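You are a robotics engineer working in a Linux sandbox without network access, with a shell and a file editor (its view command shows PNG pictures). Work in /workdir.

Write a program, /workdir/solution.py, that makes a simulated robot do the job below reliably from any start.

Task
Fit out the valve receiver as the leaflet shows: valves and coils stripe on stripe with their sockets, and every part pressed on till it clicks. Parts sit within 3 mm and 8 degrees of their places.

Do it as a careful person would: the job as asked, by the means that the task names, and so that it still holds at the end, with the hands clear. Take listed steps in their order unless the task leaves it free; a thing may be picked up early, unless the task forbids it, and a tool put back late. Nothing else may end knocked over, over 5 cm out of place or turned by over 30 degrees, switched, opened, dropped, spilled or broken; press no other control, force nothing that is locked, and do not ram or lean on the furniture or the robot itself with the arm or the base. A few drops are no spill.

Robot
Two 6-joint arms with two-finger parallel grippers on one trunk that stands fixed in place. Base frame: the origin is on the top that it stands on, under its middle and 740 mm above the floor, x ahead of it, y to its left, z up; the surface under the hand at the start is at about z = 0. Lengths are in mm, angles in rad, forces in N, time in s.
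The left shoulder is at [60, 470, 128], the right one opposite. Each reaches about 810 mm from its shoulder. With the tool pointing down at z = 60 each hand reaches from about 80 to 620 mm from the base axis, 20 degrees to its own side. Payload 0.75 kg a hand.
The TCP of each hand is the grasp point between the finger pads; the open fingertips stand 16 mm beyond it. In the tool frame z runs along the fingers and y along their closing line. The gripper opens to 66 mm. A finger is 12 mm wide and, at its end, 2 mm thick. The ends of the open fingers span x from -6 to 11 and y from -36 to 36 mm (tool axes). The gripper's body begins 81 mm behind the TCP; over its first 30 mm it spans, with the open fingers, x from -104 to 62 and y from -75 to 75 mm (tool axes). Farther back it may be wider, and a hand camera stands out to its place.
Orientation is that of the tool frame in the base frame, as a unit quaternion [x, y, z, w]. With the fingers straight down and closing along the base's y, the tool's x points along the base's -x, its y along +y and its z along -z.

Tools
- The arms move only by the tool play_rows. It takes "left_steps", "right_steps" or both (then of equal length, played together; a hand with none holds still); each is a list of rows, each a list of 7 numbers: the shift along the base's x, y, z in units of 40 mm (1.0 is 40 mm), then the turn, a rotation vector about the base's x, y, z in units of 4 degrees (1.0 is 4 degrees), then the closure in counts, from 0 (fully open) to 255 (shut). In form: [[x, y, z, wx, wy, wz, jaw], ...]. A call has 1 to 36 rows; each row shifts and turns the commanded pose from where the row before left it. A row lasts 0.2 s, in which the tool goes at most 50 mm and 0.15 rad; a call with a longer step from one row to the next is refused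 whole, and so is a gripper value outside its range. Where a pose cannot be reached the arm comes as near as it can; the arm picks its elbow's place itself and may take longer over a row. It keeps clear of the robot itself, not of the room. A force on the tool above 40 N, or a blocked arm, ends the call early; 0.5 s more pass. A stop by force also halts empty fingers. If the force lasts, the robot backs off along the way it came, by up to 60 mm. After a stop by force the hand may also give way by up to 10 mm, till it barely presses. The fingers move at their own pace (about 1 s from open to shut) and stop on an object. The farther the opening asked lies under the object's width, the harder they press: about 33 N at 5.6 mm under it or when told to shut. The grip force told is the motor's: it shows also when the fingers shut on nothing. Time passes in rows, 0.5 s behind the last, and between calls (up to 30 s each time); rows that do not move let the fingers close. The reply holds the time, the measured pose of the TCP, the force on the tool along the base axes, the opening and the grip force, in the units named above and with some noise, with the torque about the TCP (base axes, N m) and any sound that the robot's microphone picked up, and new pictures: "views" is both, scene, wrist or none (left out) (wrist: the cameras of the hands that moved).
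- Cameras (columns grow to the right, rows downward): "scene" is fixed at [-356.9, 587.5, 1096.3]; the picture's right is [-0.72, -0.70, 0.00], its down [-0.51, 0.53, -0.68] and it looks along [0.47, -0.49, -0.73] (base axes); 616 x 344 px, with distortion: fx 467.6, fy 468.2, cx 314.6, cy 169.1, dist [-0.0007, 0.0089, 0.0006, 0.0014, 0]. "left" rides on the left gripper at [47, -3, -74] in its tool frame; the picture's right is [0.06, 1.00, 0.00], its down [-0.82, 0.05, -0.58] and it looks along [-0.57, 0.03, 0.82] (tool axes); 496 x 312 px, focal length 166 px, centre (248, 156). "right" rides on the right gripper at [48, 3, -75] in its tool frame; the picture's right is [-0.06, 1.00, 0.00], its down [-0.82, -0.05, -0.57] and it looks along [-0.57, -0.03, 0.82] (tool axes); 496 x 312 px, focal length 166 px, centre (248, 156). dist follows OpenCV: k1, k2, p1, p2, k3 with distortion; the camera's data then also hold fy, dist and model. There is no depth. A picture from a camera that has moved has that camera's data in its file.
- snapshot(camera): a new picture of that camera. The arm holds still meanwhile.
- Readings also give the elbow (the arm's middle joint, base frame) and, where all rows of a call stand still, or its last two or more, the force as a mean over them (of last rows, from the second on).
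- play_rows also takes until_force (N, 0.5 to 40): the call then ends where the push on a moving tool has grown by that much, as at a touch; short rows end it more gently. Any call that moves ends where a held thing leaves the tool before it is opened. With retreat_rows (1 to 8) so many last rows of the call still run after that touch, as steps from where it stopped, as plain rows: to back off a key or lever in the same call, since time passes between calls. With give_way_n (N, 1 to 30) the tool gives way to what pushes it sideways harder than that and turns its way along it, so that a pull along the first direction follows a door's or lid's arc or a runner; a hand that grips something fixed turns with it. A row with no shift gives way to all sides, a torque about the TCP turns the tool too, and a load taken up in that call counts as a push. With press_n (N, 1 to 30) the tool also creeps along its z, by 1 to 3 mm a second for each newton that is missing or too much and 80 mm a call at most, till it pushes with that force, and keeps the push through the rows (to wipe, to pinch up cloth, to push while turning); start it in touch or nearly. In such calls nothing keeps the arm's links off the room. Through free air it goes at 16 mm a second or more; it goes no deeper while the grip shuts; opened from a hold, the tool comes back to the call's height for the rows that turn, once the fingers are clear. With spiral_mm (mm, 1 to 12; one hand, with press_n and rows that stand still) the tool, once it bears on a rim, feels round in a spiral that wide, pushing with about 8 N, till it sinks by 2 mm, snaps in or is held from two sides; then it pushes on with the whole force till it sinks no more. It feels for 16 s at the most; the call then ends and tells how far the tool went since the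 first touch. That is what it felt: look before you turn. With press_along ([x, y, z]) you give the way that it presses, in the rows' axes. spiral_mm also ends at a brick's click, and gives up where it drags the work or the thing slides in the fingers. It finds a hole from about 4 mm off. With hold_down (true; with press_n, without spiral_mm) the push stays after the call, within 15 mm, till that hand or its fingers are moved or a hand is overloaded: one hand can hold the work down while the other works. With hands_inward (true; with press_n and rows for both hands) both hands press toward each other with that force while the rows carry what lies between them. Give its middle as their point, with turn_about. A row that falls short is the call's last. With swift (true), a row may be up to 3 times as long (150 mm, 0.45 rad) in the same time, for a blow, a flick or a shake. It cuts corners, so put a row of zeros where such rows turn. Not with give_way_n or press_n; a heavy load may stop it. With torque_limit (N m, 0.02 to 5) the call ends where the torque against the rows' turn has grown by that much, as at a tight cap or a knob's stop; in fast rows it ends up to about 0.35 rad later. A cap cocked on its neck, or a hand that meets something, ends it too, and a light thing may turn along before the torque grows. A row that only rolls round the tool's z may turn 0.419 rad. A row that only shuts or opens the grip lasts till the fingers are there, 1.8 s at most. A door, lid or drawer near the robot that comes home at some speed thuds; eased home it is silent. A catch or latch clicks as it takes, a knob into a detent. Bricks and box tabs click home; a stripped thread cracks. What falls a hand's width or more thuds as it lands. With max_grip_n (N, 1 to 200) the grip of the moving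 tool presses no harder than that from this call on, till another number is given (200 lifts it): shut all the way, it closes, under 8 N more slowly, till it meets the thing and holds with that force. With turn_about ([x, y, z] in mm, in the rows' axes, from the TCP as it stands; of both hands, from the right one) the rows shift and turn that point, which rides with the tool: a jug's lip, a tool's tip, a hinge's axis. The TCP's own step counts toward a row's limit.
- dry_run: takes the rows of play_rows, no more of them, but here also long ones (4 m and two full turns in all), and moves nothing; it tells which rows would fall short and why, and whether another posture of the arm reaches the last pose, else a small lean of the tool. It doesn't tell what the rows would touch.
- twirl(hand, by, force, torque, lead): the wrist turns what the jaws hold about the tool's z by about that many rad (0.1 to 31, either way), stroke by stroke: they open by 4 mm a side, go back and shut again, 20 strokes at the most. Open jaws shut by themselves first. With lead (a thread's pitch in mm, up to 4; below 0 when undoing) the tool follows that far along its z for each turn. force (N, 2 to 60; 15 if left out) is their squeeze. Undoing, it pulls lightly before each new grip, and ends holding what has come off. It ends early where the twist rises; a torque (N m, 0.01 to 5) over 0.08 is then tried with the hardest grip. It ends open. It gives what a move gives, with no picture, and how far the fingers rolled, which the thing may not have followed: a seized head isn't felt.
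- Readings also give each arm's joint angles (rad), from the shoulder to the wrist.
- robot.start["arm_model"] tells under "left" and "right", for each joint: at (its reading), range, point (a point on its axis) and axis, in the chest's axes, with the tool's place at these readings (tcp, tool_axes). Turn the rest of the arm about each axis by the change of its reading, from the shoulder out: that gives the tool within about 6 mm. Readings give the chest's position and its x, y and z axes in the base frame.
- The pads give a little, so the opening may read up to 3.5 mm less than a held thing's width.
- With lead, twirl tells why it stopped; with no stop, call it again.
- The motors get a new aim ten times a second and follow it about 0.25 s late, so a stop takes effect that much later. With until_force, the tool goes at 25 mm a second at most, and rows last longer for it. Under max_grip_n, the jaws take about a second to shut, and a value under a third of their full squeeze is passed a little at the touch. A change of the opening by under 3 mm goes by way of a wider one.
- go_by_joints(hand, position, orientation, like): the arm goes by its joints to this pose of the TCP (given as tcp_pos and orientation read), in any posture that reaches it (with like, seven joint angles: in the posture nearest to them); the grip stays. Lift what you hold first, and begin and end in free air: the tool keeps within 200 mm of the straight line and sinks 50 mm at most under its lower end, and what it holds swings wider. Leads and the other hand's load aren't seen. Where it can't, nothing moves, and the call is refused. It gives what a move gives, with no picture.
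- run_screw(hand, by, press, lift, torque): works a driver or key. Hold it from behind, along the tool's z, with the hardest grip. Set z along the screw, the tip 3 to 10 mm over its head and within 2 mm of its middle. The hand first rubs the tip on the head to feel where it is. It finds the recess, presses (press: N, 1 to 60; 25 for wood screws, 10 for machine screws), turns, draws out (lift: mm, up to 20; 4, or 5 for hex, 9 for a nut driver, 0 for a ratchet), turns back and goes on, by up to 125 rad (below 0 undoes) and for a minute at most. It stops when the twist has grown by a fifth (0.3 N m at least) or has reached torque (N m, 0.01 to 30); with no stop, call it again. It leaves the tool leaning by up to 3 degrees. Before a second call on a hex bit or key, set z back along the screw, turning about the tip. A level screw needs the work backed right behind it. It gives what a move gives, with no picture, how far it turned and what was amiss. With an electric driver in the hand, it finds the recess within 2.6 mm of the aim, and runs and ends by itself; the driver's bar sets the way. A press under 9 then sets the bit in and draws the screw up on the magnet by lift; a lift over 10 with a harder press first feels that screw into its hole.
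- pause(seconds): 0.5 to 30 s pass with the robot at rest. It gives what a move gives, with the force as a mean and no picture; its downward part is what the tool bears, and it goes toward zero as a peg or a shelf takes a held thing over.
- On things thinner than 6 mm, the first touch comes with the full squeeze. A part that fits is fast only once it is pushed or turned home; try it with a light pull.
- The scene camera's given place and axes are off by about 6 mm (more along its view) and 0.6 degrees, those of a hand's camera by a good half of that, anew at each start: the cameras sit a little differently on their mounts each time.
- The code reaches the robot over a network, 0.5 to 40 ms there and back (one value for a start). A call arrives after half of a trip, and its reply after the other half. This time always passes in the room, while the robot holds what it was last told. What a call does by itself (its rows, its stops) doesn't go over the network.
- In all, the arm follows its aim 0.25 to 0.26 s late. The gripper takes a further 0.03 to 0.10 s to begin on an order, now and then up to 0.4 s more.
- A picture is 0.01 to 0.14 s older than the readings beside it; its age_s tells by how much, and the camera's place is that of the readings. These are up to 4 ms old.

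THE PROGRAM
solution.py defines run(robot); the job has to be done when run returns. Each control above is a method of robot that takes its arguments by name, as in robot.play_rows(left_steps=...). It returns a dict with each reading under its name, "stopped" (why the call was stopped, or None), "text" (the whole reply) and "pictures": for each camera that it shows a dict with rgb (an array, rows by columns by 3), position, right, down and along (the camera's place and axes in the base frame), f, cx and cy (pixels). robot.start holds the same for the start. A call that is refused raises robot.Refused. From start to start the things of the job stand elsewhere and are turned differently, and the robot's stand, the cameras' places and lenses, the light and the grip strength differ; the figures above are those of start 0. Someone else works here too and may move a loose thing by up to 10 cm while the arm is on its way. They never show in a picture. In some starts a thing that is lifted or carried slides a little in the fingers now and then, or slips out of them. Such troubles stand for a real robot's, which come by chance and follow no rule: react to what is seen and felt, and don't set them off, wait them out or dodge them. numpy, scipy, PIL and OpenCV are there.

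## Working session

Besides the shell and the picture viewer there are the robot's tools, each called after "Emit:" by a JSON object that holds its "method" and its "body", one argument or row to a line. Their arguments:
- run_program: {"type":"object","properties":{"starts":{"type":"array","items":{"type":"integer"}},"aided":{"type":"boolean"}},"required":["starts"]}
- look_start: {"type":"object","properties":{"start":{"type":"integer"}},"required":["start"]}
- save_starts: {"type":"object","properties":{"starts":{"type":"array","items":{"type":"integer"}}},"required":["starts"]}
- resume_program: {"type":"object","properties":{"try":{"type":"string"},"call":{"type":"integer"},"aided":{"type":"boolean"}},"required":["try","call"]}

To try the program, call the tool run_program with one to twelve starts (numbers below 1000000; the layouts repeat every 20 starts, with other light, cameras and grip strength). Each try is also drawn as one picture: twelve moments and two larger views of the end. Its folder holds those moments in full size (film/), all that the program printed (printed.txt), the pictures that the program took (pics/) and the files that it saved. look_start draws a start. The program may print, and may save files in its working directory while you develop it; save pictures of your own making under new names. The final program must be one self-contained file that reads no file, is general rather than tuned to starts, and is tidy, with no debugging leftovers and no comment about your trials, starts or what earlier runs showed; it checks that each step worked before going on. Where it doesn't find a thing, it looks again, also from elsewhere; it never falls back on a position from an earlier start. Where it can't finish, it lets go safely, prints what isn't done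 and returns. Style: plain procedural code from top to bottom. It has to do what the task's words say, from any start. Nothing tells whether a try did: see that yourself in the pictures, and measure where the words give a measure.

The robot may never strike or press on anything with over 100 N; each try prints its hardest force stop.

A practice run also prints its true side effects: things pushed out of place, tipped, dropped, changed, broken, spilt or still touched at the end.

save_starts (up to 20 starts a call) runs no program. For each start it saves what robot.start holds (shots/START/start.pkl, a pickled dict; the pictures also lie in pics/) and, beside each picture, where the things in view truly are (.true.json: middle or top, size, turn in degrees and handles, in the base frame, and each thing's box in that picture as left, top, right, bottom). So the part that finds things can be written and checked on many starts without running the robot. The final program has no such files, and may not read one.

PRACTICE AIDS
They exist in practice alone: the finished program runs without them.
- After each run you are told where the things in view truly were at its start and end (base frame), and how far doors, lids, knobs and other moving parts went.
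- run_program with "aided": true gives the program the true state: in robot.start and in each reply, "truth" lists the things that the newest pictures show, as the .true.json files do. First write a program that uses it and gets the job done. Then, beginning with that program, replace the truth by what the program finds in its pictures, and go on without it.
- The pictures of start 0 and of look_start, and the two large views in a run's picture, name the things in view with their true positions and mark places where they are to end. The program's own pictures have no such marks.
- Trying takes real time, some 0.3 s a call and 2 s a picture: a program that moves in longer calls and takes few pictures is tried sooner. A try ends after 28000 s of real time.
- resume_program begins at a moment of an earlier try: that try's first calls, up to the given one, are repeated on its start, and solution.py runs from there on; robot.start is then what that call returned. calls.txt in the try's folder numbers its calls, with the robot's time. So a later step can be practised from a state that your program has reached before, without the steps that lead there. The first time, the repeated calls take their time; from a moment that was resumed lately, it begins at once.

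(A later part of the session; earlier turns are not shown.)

```bash
cd /workdir; cat src/45_fitting.py src/50_travel.py src/55_survey.py
```

```text
# ---------------------------------------------------------------- fitting parts to pictures

def frame_of(view, in_hand):
    return view.camera @ inverse(view.mount) if in_hand else np.eye(4)


def fit_solids(solids, start, views, others, stiffness, reaches, in_hand=False):
    """Lays the solids' edges on those of the views. Returns their pose and the share of edges found in each view."""
    m = start
    for reach in reaches:
        motions, matches = [], []
        for view in views:
            frame = frame_of(view, in_hand)
            edges = model_edges(placed(frame @ m, solids), others, view.camera, view.mask, 2.0)
            matches.append(find_edges(view.image, project(view.camera, edges.points), edges, reach))
            motions.append(edge_motion(inverse(frame) @ view.camera, apply(inverse(frame), edges.points),
                                       edges.normals, m[:3, 3]))
        found, weight, _ = np.hstack(matches)
        step = robust_step(np.vstack(motions), found, weight, reach, stiffness, difference(m, start))[0]
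        m = nudged(m, step)
    return m, np.array([weight @ np.exp(-(found - motion @ step) ** 2) / (showing.sum() + 10)
                        for motion, (found, weight, showing) in zip(motions, matches)])


def fit_part(part, start, views, others, springs, reaches, in_hand=False):
    """Fits the part from the pose start on. springs: how stiffly it is held there, in turn and in place."""
    kind, middle = part.kind, shift(0, 0, part.kind.length / 2)
    stiffness = np.diag(np.array(springs, float))
    stiffness[:3, :3] += 1e6 * (kind.turn_step < 90) * np.outer(start[:3, 2], start[:3, 2])
    solids = placed(inverse(middle) @ pose(rz(part.stripe)), kind.solids)
    m, shares = fit_solids(solids, start @ middle, views, others, stiffness, reaches, in_hand)
    return m @ inverse(middle), shares


def stripe_seen(part):
    return part.evidence.max() > 0.35


def stripe_signs(part, m, view, others):
    """For each degree round the base of the part at m, how much the view speaks for or against a stripe there."""
    out = rz(np.radians(np.arange(360))) @ [0, -1, 0]
    points = apply(m, out * part.kind.stripe + np.array([18.5, 21, 23.5, 26])[:, None, None] * UP)
    to_camera, pixels = view.camera[:3, 3] - points, project(view.camera, points)
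    far = np.linalg.norm(to_camera, axis=2)
    facing = (unit(to_camera) * (out @ m[:3, :3].T)).sum(2)
    depth = cast(others, view.camera[:3, 3], -unit(to_camera).reshape(-1, 3))[0].reshape(far.shape)
    seen = (facing > 0.1) & (sample(view.mask, pixels) < 0.5) & (depth > far - 3) & (to_camera @ view.camera[:3, 2] < 0)
    white = (sample(view.image, pixels).min(2) * seen).sum(0) / np.maximum(seen.sum(0), 1)
    seen, degrees = seen.sum(0) >= 2, np.arange(360)
    along, step = unit(pixels[3] - pixels[0]), np.roll(pixels[1], 1, 0) - pixels[1]
    scale = np.maximum(np.abs(along[:, 0] * step[:, 1] - along[:, 1] * step[:, 0]), 0.03)
    gap = np.minimum(6.5 + 1.7 / scale, 26).astype(int)
    flanks = [np.where(seen[k], white[k], np.nan) for k in ((degrees - gap) % 360, (degrees + gap) % 360)]
    middle = np.mean([np.roll(white, k) for k in range(-5, 6)], 0)
    ridge = np.log((middle + 15) / (np.fmax(*flanks) + 15)) * np.where(np.isnan(sum(flanks)), 0.6, 1)
    usable = np.roll(seen, 6) & np.roll(seen, -6) & ~np.isnan(ridge)
    return np.where(usable, np.minimum(scale / 0.25, 1.2) ** 2 * (ridge.clip(0) - 0.42), 0)


def look_for_stripe(part, m, view, others):
    """Gathers what the view tells of the white stripe, and places the stripe where it is seen or may be hidden."""
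    angles = np.radians(np.arange(360))
    part.evidence = part.evidence + stripe_signs(part, m, view, others)
    if stripe_seen(part):
        weights = np.maximum(part.evidence - 0.3 * part.evidence.max(), 0)
        weights *= np.abs(wrap(angles - angles[part.evidence.argmax()])) < 0.3
        part.stripe = np.angle(weights @ np.exp(1j * angles))
    else:
        part.stripe = angles[(np.exp(4 * np.cos(angles[:, None] - angles)) @ part.evidence).argmax()]


def surroundings(part):
    return RECEIVER + TABLE + [s for other in world.parts if other is not part and not other.hand
                               for s in placed(other.pose, other.kind.solids)]


def see_part(part, view):
    """Refines the pose of a resting part by one more view. Tells whether the view shows it there."""
    others, springs = surroundings(part), (300, 300, 60, 0.05, 0.05, 0.5)
    m, shares = fit_part(part, part.pose, [view], others, springs, (7, 5, 3, 2, 1.5))
    part.share = shares[0]
    if shares[0] < 0.2:
        return False
    if np.linalg.norm(apply(m, UP * part.kind.length / 2) - apply(part.pose, UP * part.kind.length / 2)) > 4:
        part.views = []
    part.views = part.views[-2:] + [view]
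    part.pose = fit_part(part, m, part.views, others, springs, (2, 1.5))[0]
    if part.kind.stripe:
        look_for_stripe(part, part.pose, view, others)
    return True


def see_grip(hand, view):
    """Finds how the part lies in the fingers. Tells whether the view shows it."""
    part, others = hand.held, surroundings(hand.held)
    springs, fits = (2000, 30, 600, 0.02, 0.3, 0.02), []
    for pivot, slip in ((0, 0), (0, 7), (0, -7), (0.2, 0), (-0.2, 0), (0, 14)):
        start = shift(*PAD) @ pose(ry(pivot)) @ shift(*-PAD) @ hand.grip @ shift(0, 0, -slip)
        fits.append(fit_part(part, start, [view], others, springs, (8, 6, 4, 3, 2, 1.5), True))
        if fits[0][1][0] > 0.4:
            break
    m, shares = max(fits, key=lambda fit: fit[1][0] + 0.08 * (fit is fits[0]))
    part.share = shares[0]
    if shares[0] > 0.2:
        hand.grip = m
    if part.kind.stripe:
        part.evidence *= 0.3
        look_for_stripe(part, frame_of(view, True) @ hand.grip, view, others)
    return shares[0] > 0.2


# ---------------------------------------------------------------- moving clear of things

CELL, MAP_CORNER, MAP_SIZE = 2.0, np.array([-160.0, -720.0]), (480, 720)
MARGINS = (3, 6, 10, 16, 24, 34)
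TIP_NEED = np.where(finger_points(0)[:, 2] > 4, 0.8, 3.0)


def cells_of(points):
    return np.clip(((points[..., :2] - MAP_CORNER) / CELL + 0.5).astype(np.int32), 0, np.array(MAP_SIZE) - 1)


def with_solids(heights, solids):
    """The height map with these solids on it; all that lies under a solid counts as taken."""
    heights = heights.copy()
    for s in solids:
        points, patch = skin(s, 1000), np.zeros(MAP_SIZE, np.uint8)
        cv2.fillConvexPoly(patch, cv2.convexHull(np.ascontiguousarray(cells_of(points)[:, ::-1])), 1)
        np.maximum(heights, points[:, 2].max(), out=heights, where=patch > 0)
    return heights


def part_solids(without=()):
    """The hulls of the parts that no hand holds."""
    parts = [part for part in world.parts if not part.hand and not any(part is other for other in without)]
    return [s for part in parts for s in placed(part.pose, part.kind.hull)]


def terrain(without=(), more=()):
    """The height map with the parts on it, as it is and widened by each of the margins."""
    layers = [with_solids(world.heights, part_solids(without) + list(more))]
    for growth in np.diff(np.round(np.r_[0, MARGINS] / CELL - 0.1)).astype(int):
        layers.append(cv2.dilate(layers[-1], cv2.getStructuringElement(cv2.MORPH_ELLIPSE, (2 * growth + 1,) * 2)))
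    return np.dstack(layers)


def height_at(ground, points):
    cells = cells_of(points)
    return ground[cells[..., 0], cells[..., 1]]


def margins_kept(ground, points, need):
    """How many of the margins each set of points keeps, with need (mm) to spare above the ground; -1 if it touches."""
    return ((points[..., 2] - need)[..., None] >= height_at(ground, points)).all(-2).sum(-1) - 1


def forearm_points(hand, q):
    along = (rz(q[..., 0]) @ ry(q[..., 1] + q[..., 2]))[..., None, :, 2]
    return apply(tool_at(hand, q), [[0, 0, -HAND_LENGTH]]) - np.linspace(0, FOREARM, 7)[:, None] * along


def hand_room(ground, poses, width):
    """0 where the hand does not fit, 1 where it only just does, up to 5 where it has plenty of room."""
    return np.clip(np.minimum(margins_kept(ground, apply(poses, finger_points(width)), TIP_NEED) + 1,
                              margins_kept(ground, apply(poses, BODY_POINTS), 7) - 1), 0, 5)


def other_hand(hand):
    return world.hands["left" if hand.side == "right" else "right"]


def free_to_travel(hand, ground, q):
    """Whether hand, forearm and load are well clear of the ground and of the other arm at each of these readings."""
    points = [BODY_POINTS, finger_points(FULL_OPENING)]
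    points += [apply(hand.grip, hand.held.kind.points)] if hand.held else []
    points, forearm = apply(tool_at(hand, q), np.vstack(points)), forearm_points(hand, q)
    free = (margins_kept(ground, points, 22) >= 5) & (margins_kept(ground, forearm, 50) == 6)
    other = other_hand(hand)
    joints = read_joints(other)
    balls = np.vstack([forearm_points(other, joints), apply(tool_at(other, joints), [[0, 0, -40], [-30, 0, -115]])])
    own = np.concatenate([points[..., ::4, :], forearm], -2)
    return free & (np.linalg.norm(own[..., None, :] - balls, axis=-1).min((-1, -2)) > 115)


def ladder(hand, q):
    """Readings that lead up from q: straight up as far as the arm reaches, and then by its shoulder."""
    rungs = [q]
    for _ in range(12):
        above = joints_for(hand, raised(tool_at(hand, rungs[-1]), 22))
        straight = leeway(above) > 0 and np.abs(above - rungs[-1]).max() < 0.3
        rungs.append(above if straight else rungs[-1] - [0, 0.05, 0, 0, 0, 0])
    return np.array(rungs)


def route(hand, ground, goal):
    """A path of joint readings to goal that goes up, across and down, no higher than needed; or None."""
    up, down = ladder(hand, read_joints(hand)), ladder(hand, goal)
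    starts, ends = (np.nonzero(free_to_travel(hand, ground, rungs))[0] for rungs in (up, down))
    pairs = [(i, j) for i in starts[::2] for j in ends[::2]]
    for i, j in sorted(pairs, key=lambda pair: (sum(pair), max(pair))):
        across = joint_path(hand, up[i], down[j])
        if free_to_travel(hand, ground, np.linspace(up[i], down[j], 2 * len(across) + 1)).all():
            return list(up[1:i + 1]) + across + list(down[:j][::-1])
    return None


def short_cut(hand, ground, m):
    """A straight path to a pose near by, if the hand has about as much room on the way as at its ends; or None."""
    path = line_path(hand, tool(hand), m, 15.0) if np.linalg.norm(m[:3, 3] - tool(hand)[:3, 3]) < 140 else None
    if path is None or hand.held:
        return None
    room = hand_room(ground, tool_at(hand, np.array([read_joints(hand)] + path)), FULL_OPENING * (1 - hand.jaw / 255))
    return path if room.min() >= np.clip(min(room[0], room[-1]), 3, 4) else None


def travel(hand, ground, m):
    """Takes the tool to m. Tells whether it got there."""
    goal = joints_for(hand, m)
    path = short_cut(hand, ground, m) or route(hand, ground, goal) if leeway(goal) > -1e-6 else None
    return path is not None and drive(hand, path)


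def rise(hand, ground):
    """Lifts the hand until it is well clear of everything."""
    rungs = ladder(hand, read_joints(hand))
    free = free_to_travel(hand, ground, rungs)
    return drive(hand, list(rungs[1:max(free.argmax(), 2) + 1 if free.any() else 7]))


def slide(hand, m, step=25.0):
    """Takes the tool to m along a straight line. Tells whether it got there."""
    path = line_path(hand, tool(hand), m, step)
    return path is not None and drive(hand, path)


def park(hand, ground):
    side = np.sign(SHOULDERS[hand.side][1])
    rest = pose(leaning(-10 * side, 0), SHOULDERS[hand.side] + [230, -40 * side, 130])
    return np.linalg.norm(tool(hand)[:3, 3] - rest[:3, 3]) < 40 or travel(hand, ground, rest)


# ---------------------------------------------------------------- choosing where to look from

def view_worth(ground, cameras, mask, points, facing=UP):
    """How well each camera sees each point on a surface with this facing, from 0 to 1, and from which direction."""
    local = apply(inverse(cameras), points)
    depth = np.maximum(local[..., 2], 1)
    column, row = np.moveaxis(local[..., :2] / depth[..., None] * FOCAL + CENTRE, -1, 0)
    free = 1 - mask[row.clip(0, HEIGHT - 1).astype(int), column.clip(0, WIDTH - 1).astype(int)]
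    back = cameras[:, None, :3, 3] - points
    for height in (20, 45, 80):
        on_the_way = points + back * (height / np.maximum(back[..., 2:], 1))
        free = free * (on_the_way[..., 2] > height_at(ground[..., 0], on_the_way))
    sharp = np.minimum(230 / np.sqrt(depth * np.linalg.norm(back, axis=2)), 1.15) ** 2
    return np.float32(free * sharp * np.clip(((unit(back) * facing).sum(-1) - 0.35) / 0.35, 0, 1)), np.float32(unit(back))


def choose_views(ground, points, count, taken, facing):
    """Hands and tool poses that together show the points best, beyond what the views already taken show."""
    options = []
    middle, spread = points.mean(0), np.ptp(points, axis=0) / 2 + 140
    for hand in world.hands.values():
        random = np.random.default_rng(len(taken))
        places = np.c_[middle[:2] + spread[:2] * random.uniform(-1, 1, (3000, 2)), random.uniform(150, 250, 3000)]
        poses = pose(leaning(random.uniform(-180, 180, 3000), random.uniform(-28, 22, 3000)), places)
        q = joints_for(hand, poses)
        usable = np.nonzero((leeway(q) > 0.08) & (np.abs(q[:, 3]) < 1) & (np.abs(q[:, 5]) < 2.4))[0][:900]
        usable = usable[free_to_travel(hand, ground, q[usable])][:450]
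        mask = finger_mask(mount(hand), FULL_OPENING, 10)
        mask[:12] = mask[:, :12] = mask[:, -12:] = 1
        options += [(hand, m, worth, directions) for m, worth, directions
                    in zip(poses[usable], *view_worth(ground, poses[usable] @ mount(hand), mask, points, facing))]
    if not options:
        return []
    worth, directions = np.array([o[2] for o in options]), np.array([o[3] for o in options])
    fresh, covered, chosen = np.ones_like(worth), np.zeros(len(points)), []
    known = [[result[0] for result in view_worth(ground, view.camera[None], view.mask, points, facing)]
             for view in taken]
    while len(chosen) < count:
        if known:
            seen, seen_from = known.pop()
        else:
            chosen.append(((1 - np.exp(-worth * fresh)) @ np.exp(-covered)).argmax())
            seen, seen_from = worth[chosen[-1]] * fresh[chosen[-1]], directions[chosen[-1]]
        covered += seen
        fresh *= 1 - np.minimum(seen, 0.9) * np.exp(((directions * seen_from).sum(2) - 1) / 0.07)
    return [options[i][:2] for i in chosen]


def look_over(ground, points, count, taken, facing=UP):
    """Takes this many more pictures of the points."""
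    stations, views = choose_views(ground, points, count, taken, facing), []
    for hand in world.hands.values():
        left = [m for owner, m in stations if owner is hand]
        if left:
            park(other_hand(hand), ground)
        while left:
            joints = joints_for(hand, np.array(left))
            m = left.pop(np.abs((joints - read_joints(hand)) * [3, 3, 2, 1, 1, 1]).max(1).argmin())
            hand.jaw = 0.0
            if travel(hand, ground, m):
                views.append(look(hand))
        park(hand, ground)
    return views


def table_points(ground, low, high, step):
    """Points where the middle of a part may be, between these corners."""
    places = np.stack(np.meshgrid(*[np.arange(a, b, step) for a, b in zip(low, high)]), -1).reshape(-1, 2)
    heights = height_at(ground[..., 0], places)
    return np.c_[places, heights + 15][heights < SOCKET_TOP + 1]
```

```bash
cd /workdir; cat src/60_planning.py src/70_handling.py
```

```text
# ---------------------------------------------------------------- planning grasps and regrasps

HEADINGS = np.arange(0, 360, 15)
SPINS = pose(rz(np.radians(HEADINGS)))
SLANTS = (-100, -80, -62, -45, -25, 0, 12, 22, 32, 42, 52, 62, 72, 82, 94, 108, 122, 138)
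SKEWS = (0, -14, 14, -27, 27)
NEVER = 1000.0
ROOM_COST = np.array([NEVER, 20, 7, 3, 1, 0])
WIDE, NARROW = 18.0, 7.0
PAD = np.array([4.0, 0, 16])


def grasp_set(kind):
    """The tool's poses in the part's frame, by heading and by slant and height, and what each of the latter costs."""
    poses, choices = [], []
    skin_points = np.vstack([skin(s, 3) for s in kind.hull])
    for height, width in kind.holds:
        for slant in SLANTS:
            sine, cosine = np.abs([np.sin(np.radians(slant)), np.cos(np.radians(slant))])
            beyond = np.clip((kind.bite - 6 * cosine) / sine, -1, 3 + 6 * sine ** 2) if sine > 0.5 else 3
            m = pose(leaning(90, slant), UP * height) @ shift(*UP * beyond - PAD)
            x, y, z = apply(inverse(m), skin_points).T
            low, high, gap = (np.interp(-z, -FINGER[:, 0], FINGER[:, i]) for i in (1, 2, 3))
            pinched = (z < 16) & (x > low) & (x < high) & (np.abs(y) > width / 2 + gap + 1.1)
            if not pinched.any() and distance(HAND_BODY, np.c_[x, y, z]).min() > 9:
                poses.append(pose(rz(-np.pi / 2)) @ m)
                choices.append((slant, height, width))
    slant, height, width = np.array(choices).T
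    cost = 2.5 * (slant < 0) + 1.0 * (np.abs(slant) > 100) + np.zeros((len(HEADINGS), 1))
    cost[HEADINGS % kind.turn_step != 0] = NEVER
    return Record(poses=SPINS[:, None] @ np.array(poses), slant=slant, height=height, width=width, cost=cost)


def access_cost(hands, ground, kind, poses, width, lift=30):
    """What it costs each of the hands to come down on these tool poses from lift above, round a part this wide."""
    costs = np.full((len(hands),) + poses.shape[:-2], NEVER)
    level = (np.abs(poses[..., 2, 1]) < (0.55 if kind.turn_step < 90 else 0.3)) & (poses[..., 2, 2] < -0.1)
    some, width = poses[level], np.broadcast_to(width, level.shape)[level]
    found = np.zeros((len(hands), len(some))) + 16 * some[:, 2, 1] ** 2
    for cost, hand in zip(found, hands):
        q, above = joints_for(hand, some), joints_for(hand, raised(some, lift))
        spare = np.minimum(leeway(q), leeway(above))
        smooth = np.abs(above - q).max(-1) < 0.3 + lift / 150
        clear = margins_kept(ground, forearm_points(hand, q), 50) == len(MARGINS)
        cost += np.where((spare > 0.02) & smooth & clear, 14 * np.maximum(0.25 - spare, 0), NEVER)
        cost += 0.6 * np.abs(q[:, 3]) + 0.2 * np.abs(q[:, 5]) + 1.5 * np.maximum(1.2 - q[:, 2], 0)
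    usable = (found < NEVER).any(0)
    some, width = some[usable], width[usable]
    room = ROOM_COST[hand_room(ground, some, width + WIDE)]
    tight = room > 3
    room[tight] = np.minimum(room[tight], 3 + ROOM_COST[hand_room(ground, raised(some[tight], 0.45 * kind.bite),
                                                                  width[tight] + NARROW)])
    found[:, usable] += room
    costs[:, level] = np.minimum(found, NEVER)
    return costs


def passing_width(kind, m, width):
    """The width that the fingers must clear on their way down to a grip this wide on a part at m."""
    return np.where(np.abs(m[..., 2, 2]) < 0.5, width, kind.widest)


def seat_poses(part, seat):
    """The poses of the part's frame in which it sits rightly in this seat."""
    return seat @ pose(rz(-part.stripe)) @ SPINS[::part.kind.symmetry // 15]


def fitting_cost(hands, ground, kind, poses, seat):
    """What it costs to fit a part that is held with the tool at these poses: low, slanted, in sight of the stripe."""
    slant = np.degrees(np.arctan2(-poses[..., 2, 0], -poses[..., 2, 2]))
    height = apply(poses, PAD)[..., 2] - seat[2, 3]
    cost = 0.08 * np.abs(slant - kind.best_slant) + 0.12 * np.abs(height - kind.best_height) + NEVER * (slant < -8)
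    if kind.stripe:
        aside = np.degrees(np.arccos(np.clip(poses[..., :3, 1] @ -seat[:3, 0], -1, 1)))
        cost = cost + (aside / 32) ** 2 + NEVER * (aside > 56)
    return np.minimum(cost + access_cost(hands, ground, kind, poses, kind.widest - 6, kind.entry + 32), NEVER)


def free_spots(ground, radius, count):
    """Flat places of this radius beside the chassis, well spread and as roomy as can be."""
    heights = np.ascontiguousarray(ground[..., 0])
    disc = cv2.getStructuringElement(cv2.MORPH_ELLIPSE, (2 * int(radius / CELL) + 1,) * 2)
    flat = (cv2.dilate(heights, disc) - cv2.erode(heights, disc) < 1) & (heights < BOARD_TOP + 1)
    room = cv2.distanceTransform(np.uint8(heights < BOARD_TOP + 4), cv2.DIST_L2, 3) * CELL
    places = np.stack(np.meshgrid(np.arange(130, 520, 10.0), np.arange(-380, 260, 10.0)), -1).reshape(-1, 2)
    merit = np.where(height_at(flat, places), np.minimum(height_at(room, places), 75), 0) - 0.05 * abs(places[:, 0] - 260)
    spots = []
    while len(spots) < count and merit.max() > radius:
        best = places[merit.argmax()]
        spots.append(np.r_[best, height_at(heights, best)])
        merit[np.linalg.norm(places - best, axis=1) < 75] = 0
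    return spots


def resting_poses(ground, kind):
    """Poses in which a part of this kind can be put down, and for each a cost by its spin about its own axis."""
    poses, costs = [], []
    if kind.stands:
        poses += [shift(*spot) for spot in free_spots(ground, 24, 12)]
        costs += [np.full(len(HEADINGS), 9.0)] * len(poses)
    for spot in free_spots(ground, kind.length / 2 + 14, 4) if kind.length > kind.widest else ():
        for heading in np.radians(HEADINGS[::3]):
            poses.append(pose(rz(heading) @ rx(np.pi / 2), spot + UP * kind.lying) @ shift(0, 0, -kind.length / 2))
            costs.append(np.where(HEADINGS % (180 if kind.turn_step == 90 else 15), NEVER, 12.0))
    return np.array(poses).reshape(-1, 4, 4), np.array(costs).reshape(-1, len(HEADINGS))


def make_plan(part, seat, ground):
    """What it costs to get the part into the seat from each grasp: at once, and by putting it down on the way."""
    kind, hands, spins = part.kind, list(world.hands.values()), np.arange(len(HEADINGS))
    grasps = grasp_set(kind)
    fitting = fitting_cost(hands, ground, kind, seat_poses(part, seat)[0] @ grasps.poses, seat)
    fitting = np.min([np.roll(fitting, -k, 1) for k in spins[::kind.symmetry // 15]], 0)
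    rests, rest_costs = resting_poses(ground, kind)
    access = [access_cost(hands, ground, kind, m @ grasps.poses, passing_width(kind, m, grasps.width)) for m in rests]
    access = np.float32(access).reshape((-1,) + fitting.shape)[:, :, (spins[:, None] + spins) % len(spins)]
    by_resting = NEVER
    for _ in range(3):
        held = np.float32(np.minimum(fitting, by_resting) + grasps.cost)
        resting = np.minimum((access + held[:, None]).min((1, 3, 4)), 80)
        if kind.stripe:
            resting = 0.5 * resting + 0.25 * (np.roll(resting, 1, 1) + np.roll(resting, -1, 1))
        resting = resting + rest_costs
        by_resting = (access + np.float32(resting)[:, None, :, None, None]).min((0, 2), initial=NEVER)
    return Record(grasps=grasps, fitting=fitting, by_resting=by_resting, rests=rests, resting=resting, seat=seat)


def choose_grasp(part, plan, ground, may_fit):
    """The best way to begin: its cost, its hand, the tool's pose in the part's frame, and the part's width there.
    The fingers may come askew to a lying part, which turns as they shut."""
    hands, grasps, kind = list(world.hands.values()), plan.grasps, part.kind
    onward = grasps.cost + np.minimum(plan.by_resting, plan.fitting + NEVER * (not may_fit))
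    for side, grasp in part.failures:
        onward[list(world.hands).index(side)] += 6 * np.exp(-np.abs(grasps.poses - grasp)[..., :3, :3].sum((-1, -2)))
    best, middles = None, pose(position=np.outer(grasps.height, UP))
    for skew in SKEWS if abs(part.pose[2, 2]) < 0.5 else SKEWS[:1]:
        poses = middles @ pose(turn(part.pose[2, :3] * np.radians(skew))) @ inverse(middles) @ grasps.poses
        width = passing_width(kind, part.pose, grasps.width) / np.cos(np.radians(skew)) + 0.15 * abs(skew)
        costs = access_cost(hands, ground, kind, part.pose @ poses, width) + onward + 0.25 * abs(skew)
        hand, heading, choice = np.unravel_index(costs.argmin(), costs.shape)
        if best is None or costs.min() < best.cost:
            best = Record(cost=costs.min(), hand=hands[hand], approach=poses[heading, choice], passing=width[choice],
                          grasp=grasps.poses[heading, choice], width=grasps.width[choice])
    return best


def choose_target(hand, plan, ground, may_fit):
    """The best way on with the part in the hand: its cost, the pose to bring it to, and whether that is its seat."""
    part, grasp = hand.held, inverse(hand.grip)
    seats, rests = seat_poses(part, plan.seat), (plan.rests[:, None] @ SPINS).reshape(-1, 4, 4)
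    fitting = fitting_cost([hand], ground, part.kind, seats @ grasp, plan.seat)[0] + NEVER * (not may_fit)
    resting = access_cost([hand], ground, part.kind, rests @ grasp, part.kind.widest)[0] + plan.resting.ravel()
    targets = np.concatenate([seats, rests])
    costs = np.r_[fitting, resting] + np.linalg.norm(targets[:, :3, 3] - tool(hand)[:3, 3], axis=1) / 400
    return Record(cost=costs.min(), pose=targets[costs.argmin()], fits=costs.argmin() < len(seats))


# ---------------------------------------------------------------- picking up, putting down and pressing home

def note(*words):
    pass


def come_down(hand, goal, tolerance, sway=5.0, tries=4):
    """Brings the tool over goal within the tolerance, a little above it. Tells whether that worked."""
    for attempt in range(tries):
        swoop(hand, raised(goal, 4 if attempt else 9), sway=sway)
        miss = difference(goal, tool(hand))
        note("swoop", miss[3:], np.degrees(miss[:3]))
        if world.reading["stopped"]:
            return False
        if np.hypot(*miss[3:5]) < tolerance and -miss[5] < 14 and np.linalg.norm(miss[:3]) < 0.03:
            return True
    return np.hypot(*miss[3:5]) < 2 * tolerance


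def sink(hand, goal, slack=1.0):
    """Goes on down to the height of goal, or until something bears the hand. Returns how far above goal it is."""
    above = tool(hand)[2, 3] - goal[2, 3]
    for _ in range(3):
        if above < slack:
            break
        nudge(hand, [np.r_[0, 0, 0, -UP * above / 3]] * 3 + [np.zeros(6)])
        before, above = above, tool(hand)[2, 3] - goal[2, 3]
        note("sink", difference(goal, tool(hand))[3:])
        if before > 4 and before - above < 0.2 * before:
            break
    return above


def roomiest(ground, kind, m, width):
    """The opening, and the tool's pose at or just above m, that leave the fingers the most room."""
    options = [(min(width + more, FULL_OPENING), raised(m, lift * kind.bite), penalty + 3 * lift)
               for more, penalty in ((32, 0), (WIDE, 0.4), (12, 1.2), (NARROW, 2.5)) for lift in (0, 0.15, 0.3, 0.45)]
    return min(options, key=lambda option: ROOM_COST[hand_room(ground, option[1], option[0])] + option[2])[:2]


def look_before(hand, ground, m):
    """Takes the open hand to where its camera overlooks the grasp m. Tells whether it got there."""
    poses = [raised(m @ shift(10, 0, -back), lift) for lift in (0, 25, 50) for back in (60, 85)]
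    poses = np.concatenate([poses, tool_at(hand, ladder(hand, joints_for(hand, m))[3:])])
    good = (leeway(joints_for(hand, poses)) > 0.01) & (hand_room(ground, poses, FULL_OPENING) >= 4)
    hand.jaw = 0.0
    return good.any() and travel(hand, ground, poses[good.argmax()])


def holding(hand):
    return opening(hand) > min(width for _, width in hand.held.kind.holds) * 0.4


def let_go(hand, width):
    """Opens the fingers and lifts the hand clear."""
    part = hand.held
    set_opening(hand, width)
    hand.held, part.hand, part.views = None, None, []
    rise(hand, terrain())


def pick_up(part, choice):
    """Grips the part and lifts it. Tells whether it hangs in the fingers."""
    hand, ground = choice.hand, terrain([part])
    width, goal = roomiest(ground, part.kind, part.pose @ choice.approach, choice.passing)
    hand.jaw = jaw_count(width)
    if not travel(hand, terrain(), raised(goal, 28)):
        return False
    if not see_part(part, look(hand)):
        part.lost = True
        return False
    width, goal = roomiest(ground, part.kind, part.pose @ choice.approach, choice.passing)
    play_room = (width - choice.passing) / 2
    note("pick", "open", width, "share", part.share, "pose", part.pose[:3, 3], part.pose[:3, 2])
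    sway = np.clip(play_room - 5, 0, 5) if abs(part.pose[2, 2]) > 0.5 else 5
    if not come_down(hand, goal, 1.8, sway) or sink(hand, goal) > 1 + 0.4 * part.kind.bite:
        rise(hand, terrain())
        return False
    gripped = inverse(tool(hand)) @ part.pose
    set_opening(hand, 0)
    hand.held, part.hand = part, hand
    hand.grip = inverse(choice.grasp) @ choice.approach @ gripped
    hand.grip = shift(0, -apply(hand.grip, apply(choice.grasp, PAD) * UP)[1], 0) @ hand.grip
    note("shut", opening(hand), "expected", choice.width)
    if not choice.width - 6 < opening(hand) < choice.width + 4:
        let_go(hand, width)
        return False
    rise(hand, ground)
    if not holding(hand):
        lose(hand)
        return False
    see_grip(hand, look(hand))
    note("grip", part.share, opening(hand), hand.grip[:3, 3], hand.grip[:3, 2], "stripe", part.evidence.max())
    return True


def lose(hand):
    """Takes note that the part has slipped out of the fingers."""
    part = hand.held
    part.pose, part.lost = tool(hand) @ hand.grip, True
    part.pose[2, 3] = 0
    let_go(hand, FULL_OPENING)


def carry(hand, ground, m):
    """Brings the held part to the pose m and looks at it. Returns the view, or None if that failed."""
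    arrived = travel(hand, ground, m @ inverse(hand.grip))
    if not holding(hand):
        lose(hand)
    if not arrived or not hand.held:
        return None
    view = look(hand)
    see_grip(hand, view)
    note("carried", view.quality, hand.held.share, hand.grip[:3, 3], hand.grip[:3, 2], "stripe", hand.held.evidence.max())
    return view


def put_down(hand, ground, m):
    """Sets the held part down in the pose m. Tells whether that worked."""
    part = hand.held
    if carry(hand, ground, raised(m, 28)) is None:
        return False
    goal = m @ inverse(hand.grip)
    if leeway(joints_for(hand, goal)) < 0 or not come_down(hand, goal, 5, tries=3):
        return False
    sink(hand, raised(goal, -1.5), 2.0)
    part.pose = tool(hand) @ hand.grip
    note("down", difference(part.pose, m)[3:], np.degrees(difference(part.pose, m)[:3]))
    part.pose = pose(m[:3, :3], np.r_[part.pose[:2, 3], m[2, 3]])
    let_go(hand, roomiest(ground, part.kind, goal, part.kind.widest)[0])
    return True


def seat_aim(hand, view, seat):
    """The tool's pose that seats the held part, corrected by where this view puts the tool."""
    poses = seat_poses(hand.held, seat)
    nearest = poses[((tool(hand) @ hand.grip)[:3, :3] * poses[:, :3, :3]).sum((1, 2)).argmax()]
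    return tool_at(hand, view.joints) @ inverse(frame_of(view, True)) @ nearest @ inverse(hand.grip)


def offset(hand, aim):
    """How the held part lies against where the tool's pose aim would put it."""
    return difference(tool(hand) @ hand.grip, aim @ hand.grip)


def clicked():
    return any(word in sound for sound in world.sounds for word in ("snap", "click"))


def wiggle(hand, aim, strokes):
    """Presses the part down while rocking it, until it clicks or sinks no more. Returns how far the push has gone."""
    out, pushed, stalled = outward(hand), 0.0, 0
    for stroke in range(strokes):
        before = offset(hand, aim)
        rock = np.r_[0, 0, 0.07, 2.5 * out]
        down = np.r_[0, 0, 0, -1.2 * UP - 0.45 * out]
        nudge(hand, [down + rock, down, down - 2 * rock, down, down + rock],
              turn_about=list(tool(hand)[:3, :3] @ hand.grip[:3, 3]))
        after = offset(hand, aim)
        pushed += 6 - (before[5] - after[5])
        note("wiggle", after[3:], np.degrees(after[:3]), world.reading[hand.side + "_ft_force"], pushed, world.sounds)
        if clicked() or world.reading["stopped"] or pushed > 17:
            break
    return pushed


def press_home(hand, ground, seat):
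    """Fits the held part into its seat. Tells whether it clicked home."""
    part, kind = hand.held, hand.held.kind
    near = seat_poses(part, seat)
    near = near[fitting_cost([hand], ground, kind, near @ inverse(hand.grip), seat)[0].argmin()]
    view = carry(hand, ground, raised(near, kind.entry + 22))
    if view is None or kind.stripe and not stripe_seen(part):
        return False
    for attempt in range(3):
        swoop(hand, raised(seat_aim(hand, view, seat), kind.entry + 10))
        view = look(hand)
        see_grip(hand, view)
        aim = seat_aim(hand, view, seat)
        note("hover", view.quality, part.share, hand.grip[:3, 3], hand.grip[:3, 2], part.evidence.max())
        if not holding(hand):
            lose(hand)
            return False
        come_down(hand, raised(aim, kind.entry + 2), 1.0, tries=5)
        world.sounds = []
        while offset(hand, aim)[5] > 30:
            before = offset(hand, aim)[5]
            slide(hand, raised(aim, max(before - 30, 18)), 8.0)
            note("slide", offset(hand, aim)[3:], world.reading[hand.side + "_ft_force"])
            if offset(hand, aim)[5] > before - 6:
                break
        sink(hand, raised(aim, min(kind.entry - 6, 8)), 4.0)
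        pushed = wiggle(hand, aim, 6)
        nudge(hand, [np.r_[0, 0, 0, (UP + 0.37 * outward(hand)) * max(pushed, 0) / 2]] * 2)
        view = look(hand)
        see_grip(hand, view)
        found = frame_of(view, True) @ hand.grip
        note("pressed", world.sounds, part.share, found[:3, 3] - seat[:3, 3], found[:3, 2])
        if clicked() or found[2, 3] - seat[2, 3] < 2.5:
            part.pose, part.seated = found, True
            let_go(hand, roomiest(ground, kind, aim, kind.widest - 2)[0])
            return True
        slide(hand, raised(aim, kind.entry + 16), 8.0)
    return False
```

```bash
cd /workdir; cat src/90_run.py dev/dbg.py dev/aided.py dev/exp_surv.py dev/data.py dev/vw.py dev/build.py dev/ed.py dev/fake.py
```

```text
# ---------------------------------------------------------------- the job

STUCK = 70.0


def seat_of(step):
    _, place, height = STEPS[step]
    return pose(rz(-np.pi / 2), (*place, height))


def steps_for(part):
    return [step for step, (name, _, _) in enumerate(STEPS) if name == part.kind.name]


def loose_parts():
    return [part for part in world.parts if not part.seated and not part.lost]


def carry_on(hand, plan, ground, may_fit):
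    """Brings the held part to its seat or, failing that, to a resting place."""
    for attempt in range(4):
        part = hand.held
        if part is None:
            return
        may_fit = may_fit and (stripe_seen(part) or not part.kind.stripe)
        target = choose_target(hand, plan, ground, may_fit)
        note("target", target.cost, target.fits, target.pose[:3, 3], target.pose[:3, 2])
        if target.cost >= NEVER:
            break
        if target.fits:
            may_fit = press_home(hand, terrain(), plan.seat)
        elif not put_down(hand, terrain(), target.pose):
            plan.resting[np.linalg.norm(plan.rests[:, :3, 3] - target.pose[:3, 3], axis=1) < 1] += 20
    if hand.held:
        raise RuntimeError("no place for the " + hand.held.kind.name)


def move_part(part, plan, ground, may_fit):
    """Picks the part up once, and fits it or puts it down where it is better placed."""
    choice = choose_grasp(part, plan, terrain([part]), may_fit)
    hand, before, stripe = choice.hand, part.pose, part.stripe
    note("choice", part.kind.name, choice.cost, hand.side, part.pose @ choice.approach, apply(choice.grasp, PAD)[2])
    park(other_hand(hand), terrain())
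    if look_before(hand, terrain(), part.pose @ choice.approach):
        part.lost = not see_part(part, look(hand))
        change = difference(part.pose, before)
        note("seen", part.share, change[3:], np.degrees(change[:3]), "stripe", part.evidence.max(), np.degrees(part.stripe))
        if part.lost or np.linalg.norm(change[3:]) > 8 or may_fit and abs(wrap(part.stripe - stripe)) > 0.25:
            return
        if pick_up(part, choice):
            part.failures = []
            carry_on(hand, plan, ground, may_fit)
            return
    part.failures.append((hand.side, choice.grasp))


def clear_ahead(step):
    """Moves those parts out that will be hard to get at once the parts before them are fitted."""
    for _ in range(5):
        find_lost()
        urgent = []
        for part in loose_parts():
            last = steps_for(part)[-1]
            fitted = [s for k in range(step, last) for s in placed(seat_of(k), KINDS[STEPS[k][0]].hull)]
            later = terrain([other for other in loose_parts() if steps_for(other)[-1] <= last], fitted)
            grasps = grasp_set(part.kind)
            if not fitted or access_cost(list(world.hands.values()), later, part.kind, part.pose @ grasps.poses,
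                                         passing_width(part.kind, part.pose, grasps.width)).min() < 4:
                continue
            ground = terrain([part], fitted)
            plan = make_plan(part, seat_of(last), ground)
            cost = choose_grasp(part, plan, terrain([part]), False).cost
            if cost < min(choose_grasp(part, plan, later, True).cost - 3, STUCK):
                urgent.append((cost, part, plan, ground))
        if not urgent:
            return
        note("early")
        move_part(*min(urgent, key=lambda option: option[0])[1:], False)


def make_room(part, plan, cost):
    """Moves a neighbour away if that makes the part much easier to take. Tells whether there was one."""
    place = part.pose[:3, 3]
    near = [other for other in loose_parts() if other is not part and np.linalg.norm(other.pose[:3, 3] - place) < 190]
    near.sort(key=lambda other: np.linalg.norm(other.pose[:3, 3] - place))
    for group in [[other] for other in near] + [near]:
        if choose_grasp(part, plan, terrain([part] + group), True).cost < min(cost - 14, STUCK):
            for other in group:
                ground = terrain([other], [cone(place[0], place[1], 0, 100, 90, 90)])
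                other_plan = make_plan(other, seat_of(steps_for(other)[-1]), ground)
                if choose_grasp(other, other_plan, terrain([other]), False).cost < STUCK:
                    note("make room")
                    move_part(other, other_plan, ground, False)
                    return True
    return False


def fit_step(step):
    """Fits one part of the leaflet. Tells whether that worked."""
    for _ in range(14):
        find_lost()
        options = []
        for part in loose_parts():
            if step in steps_for(part):
                ground = terrain([part])
                plan = make_plan(part, seat_of(step), ground)
                options.append((choose_grasp(part, plan, ground, True).cost, part, plan, ground))
        if not options:
            return False
        cost, part, plan, ground = min(options, key=lambda option: option[0])
        if cost > 30 and make_room(part, plan, cost):
            continue
        if cost >= NEVER:
            return False
        move_part(part, plan, ground, True)
        if part.seated:
            return True
    return False


def run(given_robot):
    global robot
    robot = given_robot
    take_reply(robot.start)
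    get_to_know_the_place()
    for step in range(len(STEPS)):
        clear_ahead(step)
        note("STEP", step, STEPS[step][0])
        if not fit_step(step):
            print("Not done:", STEPS[step][0])
    for hand in world.hands.values():
        park(hand, terrain())
import pickle,time,os,sys,traceback
np.set_printoptions(precision=1,suppress=True,linewidth=200)
cv2.setNumThreads(1)
OUT=open('notes.txt','w');TRUTH=[]
def desc(M): return '(%d,%d,%d h%d l%d r%d)'%(*M[:3,3],np.degrees(np.arctan2(-M[0,1],M[1,1])),np.degrees(np.arctan2(-M[2,0],-M[2,2])),np.degrees(np.arcsin(M[2,1])))
def fmt(w):
    if isinstance(w,np.ndarray): return desc(w) if w.shape==(4,4) else '['+' '.join(('%.2f' if abs(np.linalg.norm(w)-1)<1e-6 else '%.1f')%x for x in w)+']'
    if isinstance(w,(float,np.floating)): return '%.2f'%w
    if isinstance(w,list): return '['+' '.join(fmt(x) for x in w if x!='')+']'
    return str(w)
def note(*w): print('%d %.0f'%(robot.n,world.reading['time']),*map(fmt,w),file=OUT,flush=True)
class Log:
    def __init__(s,r): s.r=r;s.start=r.start;s.Refused=r.Refused;s.n=0
    def __getattr__(s,n):
        def f(**k):
            r=getattr(s.r,n)(**k);s.n+=1
            if r.get('stopped') or r.get('heard'): note('!!',n,r.get('stopped'),r.get('heard'))
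            return r
        return f
_look=look;NV=[0]
def look(hand):
    v=_look(hand);v.truth=world.reading.get('truth') or [];v.n=robot.n;k=hand.held
    d=dict(n=robot.n,rgb=cv2.imencode('.png',v.rgb)[1],camera=v.camera,q=v.quality,side=hand.side,mount=v.mount,width=v.width,joints=v.joints,errors=hand.errors,truth=v.truth,tool=tool(hand),by=sys._getframe(1).f_code.co_name,
           held=k and (k.kind.name,hand.grip,k.stripe),parts=[(p.kind.name,p.pose,p.stripe,p.seated,bool(p.hand)) for p in world.parts])
    with open('views%d.pkl'%(NV[0]//100),'ab') as f: pickle.dump(d,f)
    NV[0]+=1
    if k:
        c=apply(tool(hand)@hand.grip,UP*k.kind.length/2);T=[t for t in v.truth if t['name']==k.kind.name]
        if T: t=min(T,key=lambda t:np.linalg.norm(c-t['centre']));note('   true held',np.array(t['centre'])-c,t['yaw'],t['tilt'])
    return v
_run=run
def run(r):
    t0=time.time()
    try: _run(Log(r))
    except Exception: traceback.print_exc(file=OUT);print(traceback.format_exc()[-400:])
    note('END');print('real %.0f cpu %.0f calls %d views %d seated %d'%(time.time()-t0,time.process_time(),robot.n,NV[0],sum(p.seated for p in world.parts)))
exec(open('/workdir/dev/dbg.py').read())
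ROOM=[cone(278,398,0,60,100,100),cone(278,398,0,110,75,75),cone(315,-515,0,40,95,95),cone(315,-515,0,100,65,65),cone(0,0,0,900,55,55),box(440,720,250,520,0,32),cone(60,470,0,130,100,100),cone(60,-470,0,130,100,100)]
def leaf(T):
    c=[t['centre'] for t in T if 'leaflet' in t['name']];x,y=c[0][:2] if c else (659,-64)
    return [box(x-96.5,x+96,y-210,y+210,0,4)]+[box(x-86+k*.51,x+96,y-210,y+210,0,k+8) for k in range(0,262,8)]
def tpart(t,views):
    k=KINDS[t['name']];best=None
    for dy in ((0,90,180,270) if t['tilt']>45 else (0,)):
        a=rz(np.radians(t['yaw']+dy))@rx(np.radians(t['tilt']));p=new_part(k,pose(a,np.array(t['centre'])-a[:,2]*k.length/2))
        V=sorted(views,key=lambda v:-view_worth(GROUND[0],v.camera[None],v.mask,np.array([t['centre']],float)+[0,0,10])[0][0,0])[:4]
        p.pose,sh=fit_part(p,p.pose,V,RECEIVER+TABLE,(300,300,60,.5,.5,.5),(4,3,2,1.5));p.views=V[:3];sc=sh.mean()+.04*(dy==0)
        if best is None or sc>best[0]: best=(sc,p,dy,sh)
    _,p,dy,sh=best
    if k.stripe:
        for v in views: look_for_stripe(p,p.pose,v,RECEIVER+TABLE)
    note('found',t['name'],t['centre'],t['yaw'],t['tilt'],'dy',dy,sh,apply(p.pose,UP*k.length/2)-t['centre'],'stripe',p.evidence.max(),np.degrees(p.stripe))
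    return p
GROUND=[None]
def gather(views):
    T=[]
    for v in views:
        for t in v.truth: T=[u for u in T if u['name']!=t['name'] or np.linalg.norm(np.subtract(u['centre'],t['centre']))>15]+[t]
    return T
def get_to_know_the_place():
    for side in SHOULDERS:
        h=world.hands[side]=new_hand(side);rgb=robot.start['pictures'][side]['rgb'];calibrate_mount(h,rgb);locate_camera(h,rgb,[])
    world.heights=with_solids(np.zeros(MAP_SIZE,np.float32),RECEIVER+ROOM+leaf([]))
    g=GROUND[0]=terrain();g[...,1:]=np.maximum(g[...,1:],112)
    views=look_over(g,table_points(g,(80,-470),(640,320),32.),14,[])
    note('survey',[v.quality for v in views])
    for v in views:
        v.camera=tool_at(v.hand,v.joints)@mount(v.hand)
    T=gather(views);world.heights=with_solids(np.zeros(MAP_SIZE,np.float32),RECEIVER+ROOM+leaf(T))
    world.parts=[tpart(t,views) for t in T if t['name'] in KINDS]
def find_lost():
    for p in [p for p in world.parts if p.lost]:
        note('LOST',p.kind.name,p.pose[:3,3]);g=terrain([p]);c=p.pose[:2,3];g[...,1:]=np.maximum(g[...,1:],112)
        views=look_over(g,table_points(g,c-130,c+130,20.),4,[])
        T=[t for t in gather(views) if t['name']==p.kind.name and all(np.linalg.norm(apply(o.pose,UP*o.kind.length/2)-t['centre'])>12 for o in world.parts if o is not p and o.kind is p.kind)]
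        world.parts=[o for o in world.parts if o is not p]+[tpart(t,views) for t in T[:1]]
exec(open('/workdir/dev/aided.py').read())
def _run(r):
    global robot
    robot=r;take_reply(r.start);pickle.dump({k:v for k,v in r.start.items()},open('start.pkl','wb'))
    for side in SHOULDERS:
        h=world.hands[side]=new_hand(side);rgb=robot.start['pictures'][side]['rgb'];a=calibrate_mount(h,rgb);v=locate_camera(h,rgb,[]);note('start',a,v.quality)
    world.heights=with_solids(np.zeros(MAP_SIZE,np.float32),RECEIVER+ROOM+leaf(r.start['truth']))
    g=terrain();g[...,1:]=np.maximum(g[...,1:],112)
    views=look_over(g,table_points(g,(80,-470),(640,320),32.),16,[]);note('survey',[v.quality for v in views])
    for t in gather(views):
        if t['name']=='screening can' and t['tilt']>45:
            ax=rz(np.radians(t['yaw']))@[0,-1,0];N=np.array([ax,-ax]);views+=look_over(g,t['centre']+48*N,3,[],N)
    pickle.dump({s:(h.errors,h.mount,h.covariance) for s,h in world.hands.items()},open('hands.pkl','wb'))
    pickle.dump([tool_at(v.hand,v.joints)@mount(v.hand) for v in views],open('cams.pkl','wb'))
import sys,glob,pickle,numpy as np,cv2
sys.path.insert(0,'/workdir/dev')
from vw import *
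np.set_printoptions(precision=1,suppress=True,linewidth=200)
def load(run):
    L=[]
    for p in sorted(glob.glob(f'/workdir/runs/{run}/views*.pkl')): L+=seq(p)
    for v in L: v['run']=run
    return L
def pic(v):
    if v['rgb'].ndim!=3: v=dict(v,rgb=cv2.imdecode(v['rgb'],1))
    return v
import sys,pickle,numpy as np,cv2
sys.path.insert(0,'/workdir/dev')
def seq(p):
    f=open(p,'rb');L=[]
    while True:
        try: L.append(pickle.load(f))
        except (EOFError,pickle.UnpicklingError): return L
def views(run): return seq(f'/workdir/runs/{run}/views.pkl')
def montage(ims,cols,path,s=1,labels=None):
    out=[]
    for j,im in enumerate(ims):
        im=cv2.resize(np.ascontiguousarray(im[:,:,::-1]),None,fx=s,fy=s,interpolation=cv2.INTER_CUBIC)
        if labels: cv2.putText(im,str(labels[j]),(3,14),0,0.45,(0,255,255),1)
        out.append(im)
    H=max(o.shape[0] for o in out);W=max(o.shape[1] for o in out)
    out=[cv2.copyMakeBorder(o,0,H-o.shape[0],0,W-o.shape[1],0) for o in out]
    while len(out)%cols: out.append(np.zeros_like(out[0]))
    cv2.imwrite(path,np.vstack([np.hstack(out[i:i+cols]) for i in range(0,len(out),cols)]))
def virtual(v,c,half=60,n=300,up=(0,0,1)):
    """undistorted crop looking at c, half mm wide"""
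    cam=v['camera'];o=cam[:3,3];z=np.array(c,float)-o;d=np.linalg.norm(z);z/=d
    u=np.array(up,float)
    if abs(u@z)>.97: u=-cam[:3,1]
    x=np.cross(z,u);x/=np.linalg.norm(x);y=np.cross(z,x)
    g=(np.arange(n)-n/2+.5)*2*half/n
    P=np.array(c)+g[None,:,None]*x+g[:,None,None]*y
    p=(P-o)@cam[:3,:3];uv=(p[...,:2]/np.maximum(p[...,2:],1e-3)*166+[247.5,155.5]).astype(np.float32)
    return cv2.remap(v['rgb'],uv,None,cv2.INTER_CUBIC),P
def mkview(v):
    from sol import Record,log_colour,finger_mask
    return Record(rgb=v['rgb'],image=v['rgb'].astype(np.float32),camera=v['camera'],mount=v['mount'],mask=finger_mask(v['mount'],v['width']),width=v['width'])
def draw(view,sets,centre,half=50,S=4,gamma=.75):
    """crop about the projected centre with model edges"""
    from sol import model_edges,project
    c=np.rint(project(view.camera,np.array(centre,float)));x0,y0=c-half
    A=np.array([[S,0,-x0*S],[0,S,-y0*S]],float);im=cv2.warpAffine(view.rgb,A,(2*half*S,2*half*S),flags=cv2.INTER_CUBIC)
    im=(255*(im/255.)**gamma).astype(np.uint8)
    for own,others,col in sets:
        e=model_edges(own,others,view.camera,view.mask,2.5)
        for p in project(view.camera,e.points): cv2.circle(im,tuple(int(round(t)) for t in A[:,:2]@p+A[:,2]),1,col,-1)
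    return im
def plot(series,title='',w=620,h=200):
    im=np.full((h,w,3),255,np.uint8)
    for k,(y,col) in enumerate(series):
        y=np.asarray(y,float);lo,hi=y.min(),y.max()+1e-9;p=np.c_[np.linspace(8,w-8,len(y)),h-8-(y-lo)/(hi-lo)*(h-30)].astype(np.int32)
        cv2.polylines(im,[p],False,col,1,cv2.LINE_AA);[cv2.circle(im,tuple(map(int,x)),2,col,-1) for x in p];cv2.putText(im,'%.2f..%.2f'%(lo,hi),(90+170*k,14),0,.45,col)
    cv2.putText(im,title,(3,14),0,.45,(0,0,0));return im
import glob,sys
s=''.join(open(f).read() for f in sorted(glob.glob('/workdir/src/*.py')))
open('/workdir/dev/sol.py','w').write(s)
if len(sys.argv)>1: s='import os\nos.environ["OPENBLAS_NUM_THREADS"]="1"\n'+s+'\n\n'+open(sys.argv[1]).read()
open('/workdir/solution.py','w').write(s.rstrip()+'\n')
def sub(path,old,new):
    path='/workdir/'+path;s=open(path).read();assert s.count(old)==1,(path,old,s.count(old));open(path,'w').write(s.replace(old,new))
def between(path,a,b,new):
    path='/workdir/'+path;s=open(path).read();i=s.index(a);j=s.index(b,i+1) if b else len(s);open(path,'w').write(s[:i]+new+s[j:])
# kinematic stand-in for the robot, to catch coding errors: renders with cast()
import sys,pickle,types,os,numpy as np,cv2,json
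sys.path.insert(0,'/workdir/dev');import lay
s=int(sys.argv[1]);os.makedirs('/tmp/fake',exist_ok=True);os.chdir('/tmp/fake');os.system('rm -f views*.pkl')
S=types.ModuleType('S');exec(compile(open('/workdir/solution.py').read(),'solution.py','exec'),S.__dict__)
from scipy.spatial.transform import Rotation as Ro
st=pickle.load(open(f'/workdir/shots/{s}/start.pkl','rb'))
class Fake:
    Refused=Exception
    def __init__(f):
        f.t=0;f.M={h:S.pose(Ro.from_quat(st[h+'_orientation']).as_matrix(),st[h+'_tcp_pos']) for h in S.SHOULDERS};f.w={h:66. for h in f.M};f.held={h:None for h in f.M}
        f.mount={h:S.inverse(f.M[h])@S.pose(Ro.from_matrix(np.c_[p['right'],p['down'],p['along']]).as_matrix(),p['position']) for h in f.M for p in [st['pictures'][h]]}
        f.P=[]
        for t in lay.things(s):
            if t['name'] in S.KINDS:
                k=S.KINDS[t['name']];a=S.rz(np.radians(t['yaw']+90*(t['name']=='tall valve')))@S.rx(np.radians(t['tilt']));f.P.append([k,S.pose(a,np.array(t['centre'])-a[:,2]*k.length/2)])
        f.start=f.read();f.start['pictures']={h:dict(st['pictures'][h],rgb=f.render(h)) for h in f.M};f.start['pictures']['scene']=st['pictures']['scene']
    def render(f,h):
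        c=f.M[h]@f.mount[h];px=np.stack(np.meshgrid(np.arange(496.),np.arange(312.)),-1).reshape(-1,2)
        so=S.RECEIVER+S.TABLE+[x for k,m in f.P for x in S.placed(m,k.solids+([S.box(-1.7,1.7,-k.stripe-.4,-k.stripe+1,14.5,28.5,S.WHITE)] if k.stripe else []))]
        im=S.cast(so,c[:3,3],S.rays_of(c,px))[2].reshape(312,496,3);im[S.finger_mask(f.mount[h],f.w[h],0)>0]=30
        return cv2.GaussianBlur(im,(0,0),.7).astype(np.uint8)
    def read(f):
        r=dict(time=f.t,stopped=None,text='')
        for h,M in f.M.items():
            q=S.backward(h,M)*([-1,1,1,-1,1,-1] if h=='left' else 1)
            r.update({h+'_tcp_pos':M[:3,3].copy(),h+'_orientation':Ro.from_matrix(M[:3,:3]).as_quat(),h+'_gripper_width':f.w[h],h+'_ft_force':[0.,0.,0.],h+'_joint angles':[q[0],q[1],0,*q[2:]]})
        r['truth']=[dict(name=k.name,centre=list(S.apply(m,S.UP*k.length/2).round()),yaw=round(np.degrees(np.arctan2(m[0,2],-m[1,2]) if m[2,2]<.7 else np.arctan2(m[1,0],m[0,0]))),tilt=round(np.degrees(np.arccos(min(m[2,2],1))))) for k,m in f.P]
        return r
    def snapshot(f,camera): return dict(pictures={camera:dict(rgb=f.render(camera))},truth=f.read()['truth'],stopped=None)
    def play_rows(f,left_steps=None,right_steps=None,turn_about=None,**k):
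        heard=None
        for h,rows in(('left',left_steps),('right',right_steps)):
            if rows is None: continue
            assert 1<=len(rows)<=36
            for r in np.array(rows):
                assert np.linalg.norm(r[:3])<=1.25 and np.linalg.norm(r[3:6])*4<=8.6,r
                f.t+=.2;f.M[h]=S.nudged(f.M[h],np.r_[np.radians(r[3:6]*4),r[:3]*40]);w=66*(1-r[6]/255)
                if f.held[h] and w>f.w[h]: f.held[h]=None
                if not f.held[h] and w<1:
                    for p in f.P:
                        c=S.apply(S.inverse(p[1])@f.M[h],S.PAD)
                        if np.hypot(*c[:2])<14 and 0<c[2]<p[0].length: f.held[h]=(p,S.inverse(f.M[h])@p[1]);f.w[h]=min(p[0].holds,key=lambda x:abs(x[0]-c[2]))[1]-1
                if f.held[h]:
                    p=f.held[h][0];p[1]=f.M[h]@f.held[h][1]
                    for n,xy,z in S.STEPS:
                        if n==p[0].name and np.hypot(*(p[1][:2,3]-xy))<4 and p[1][2,3]<z:
                            f.M[h][2,3]+=z-p[1][2,3];p[1][2,3]=z;heard='snap'
                else: f.w[h]=w
        f.t+=.5;r=f.read()
        if heard: r['heard']=heard
        return r
S.run(Fake())
```

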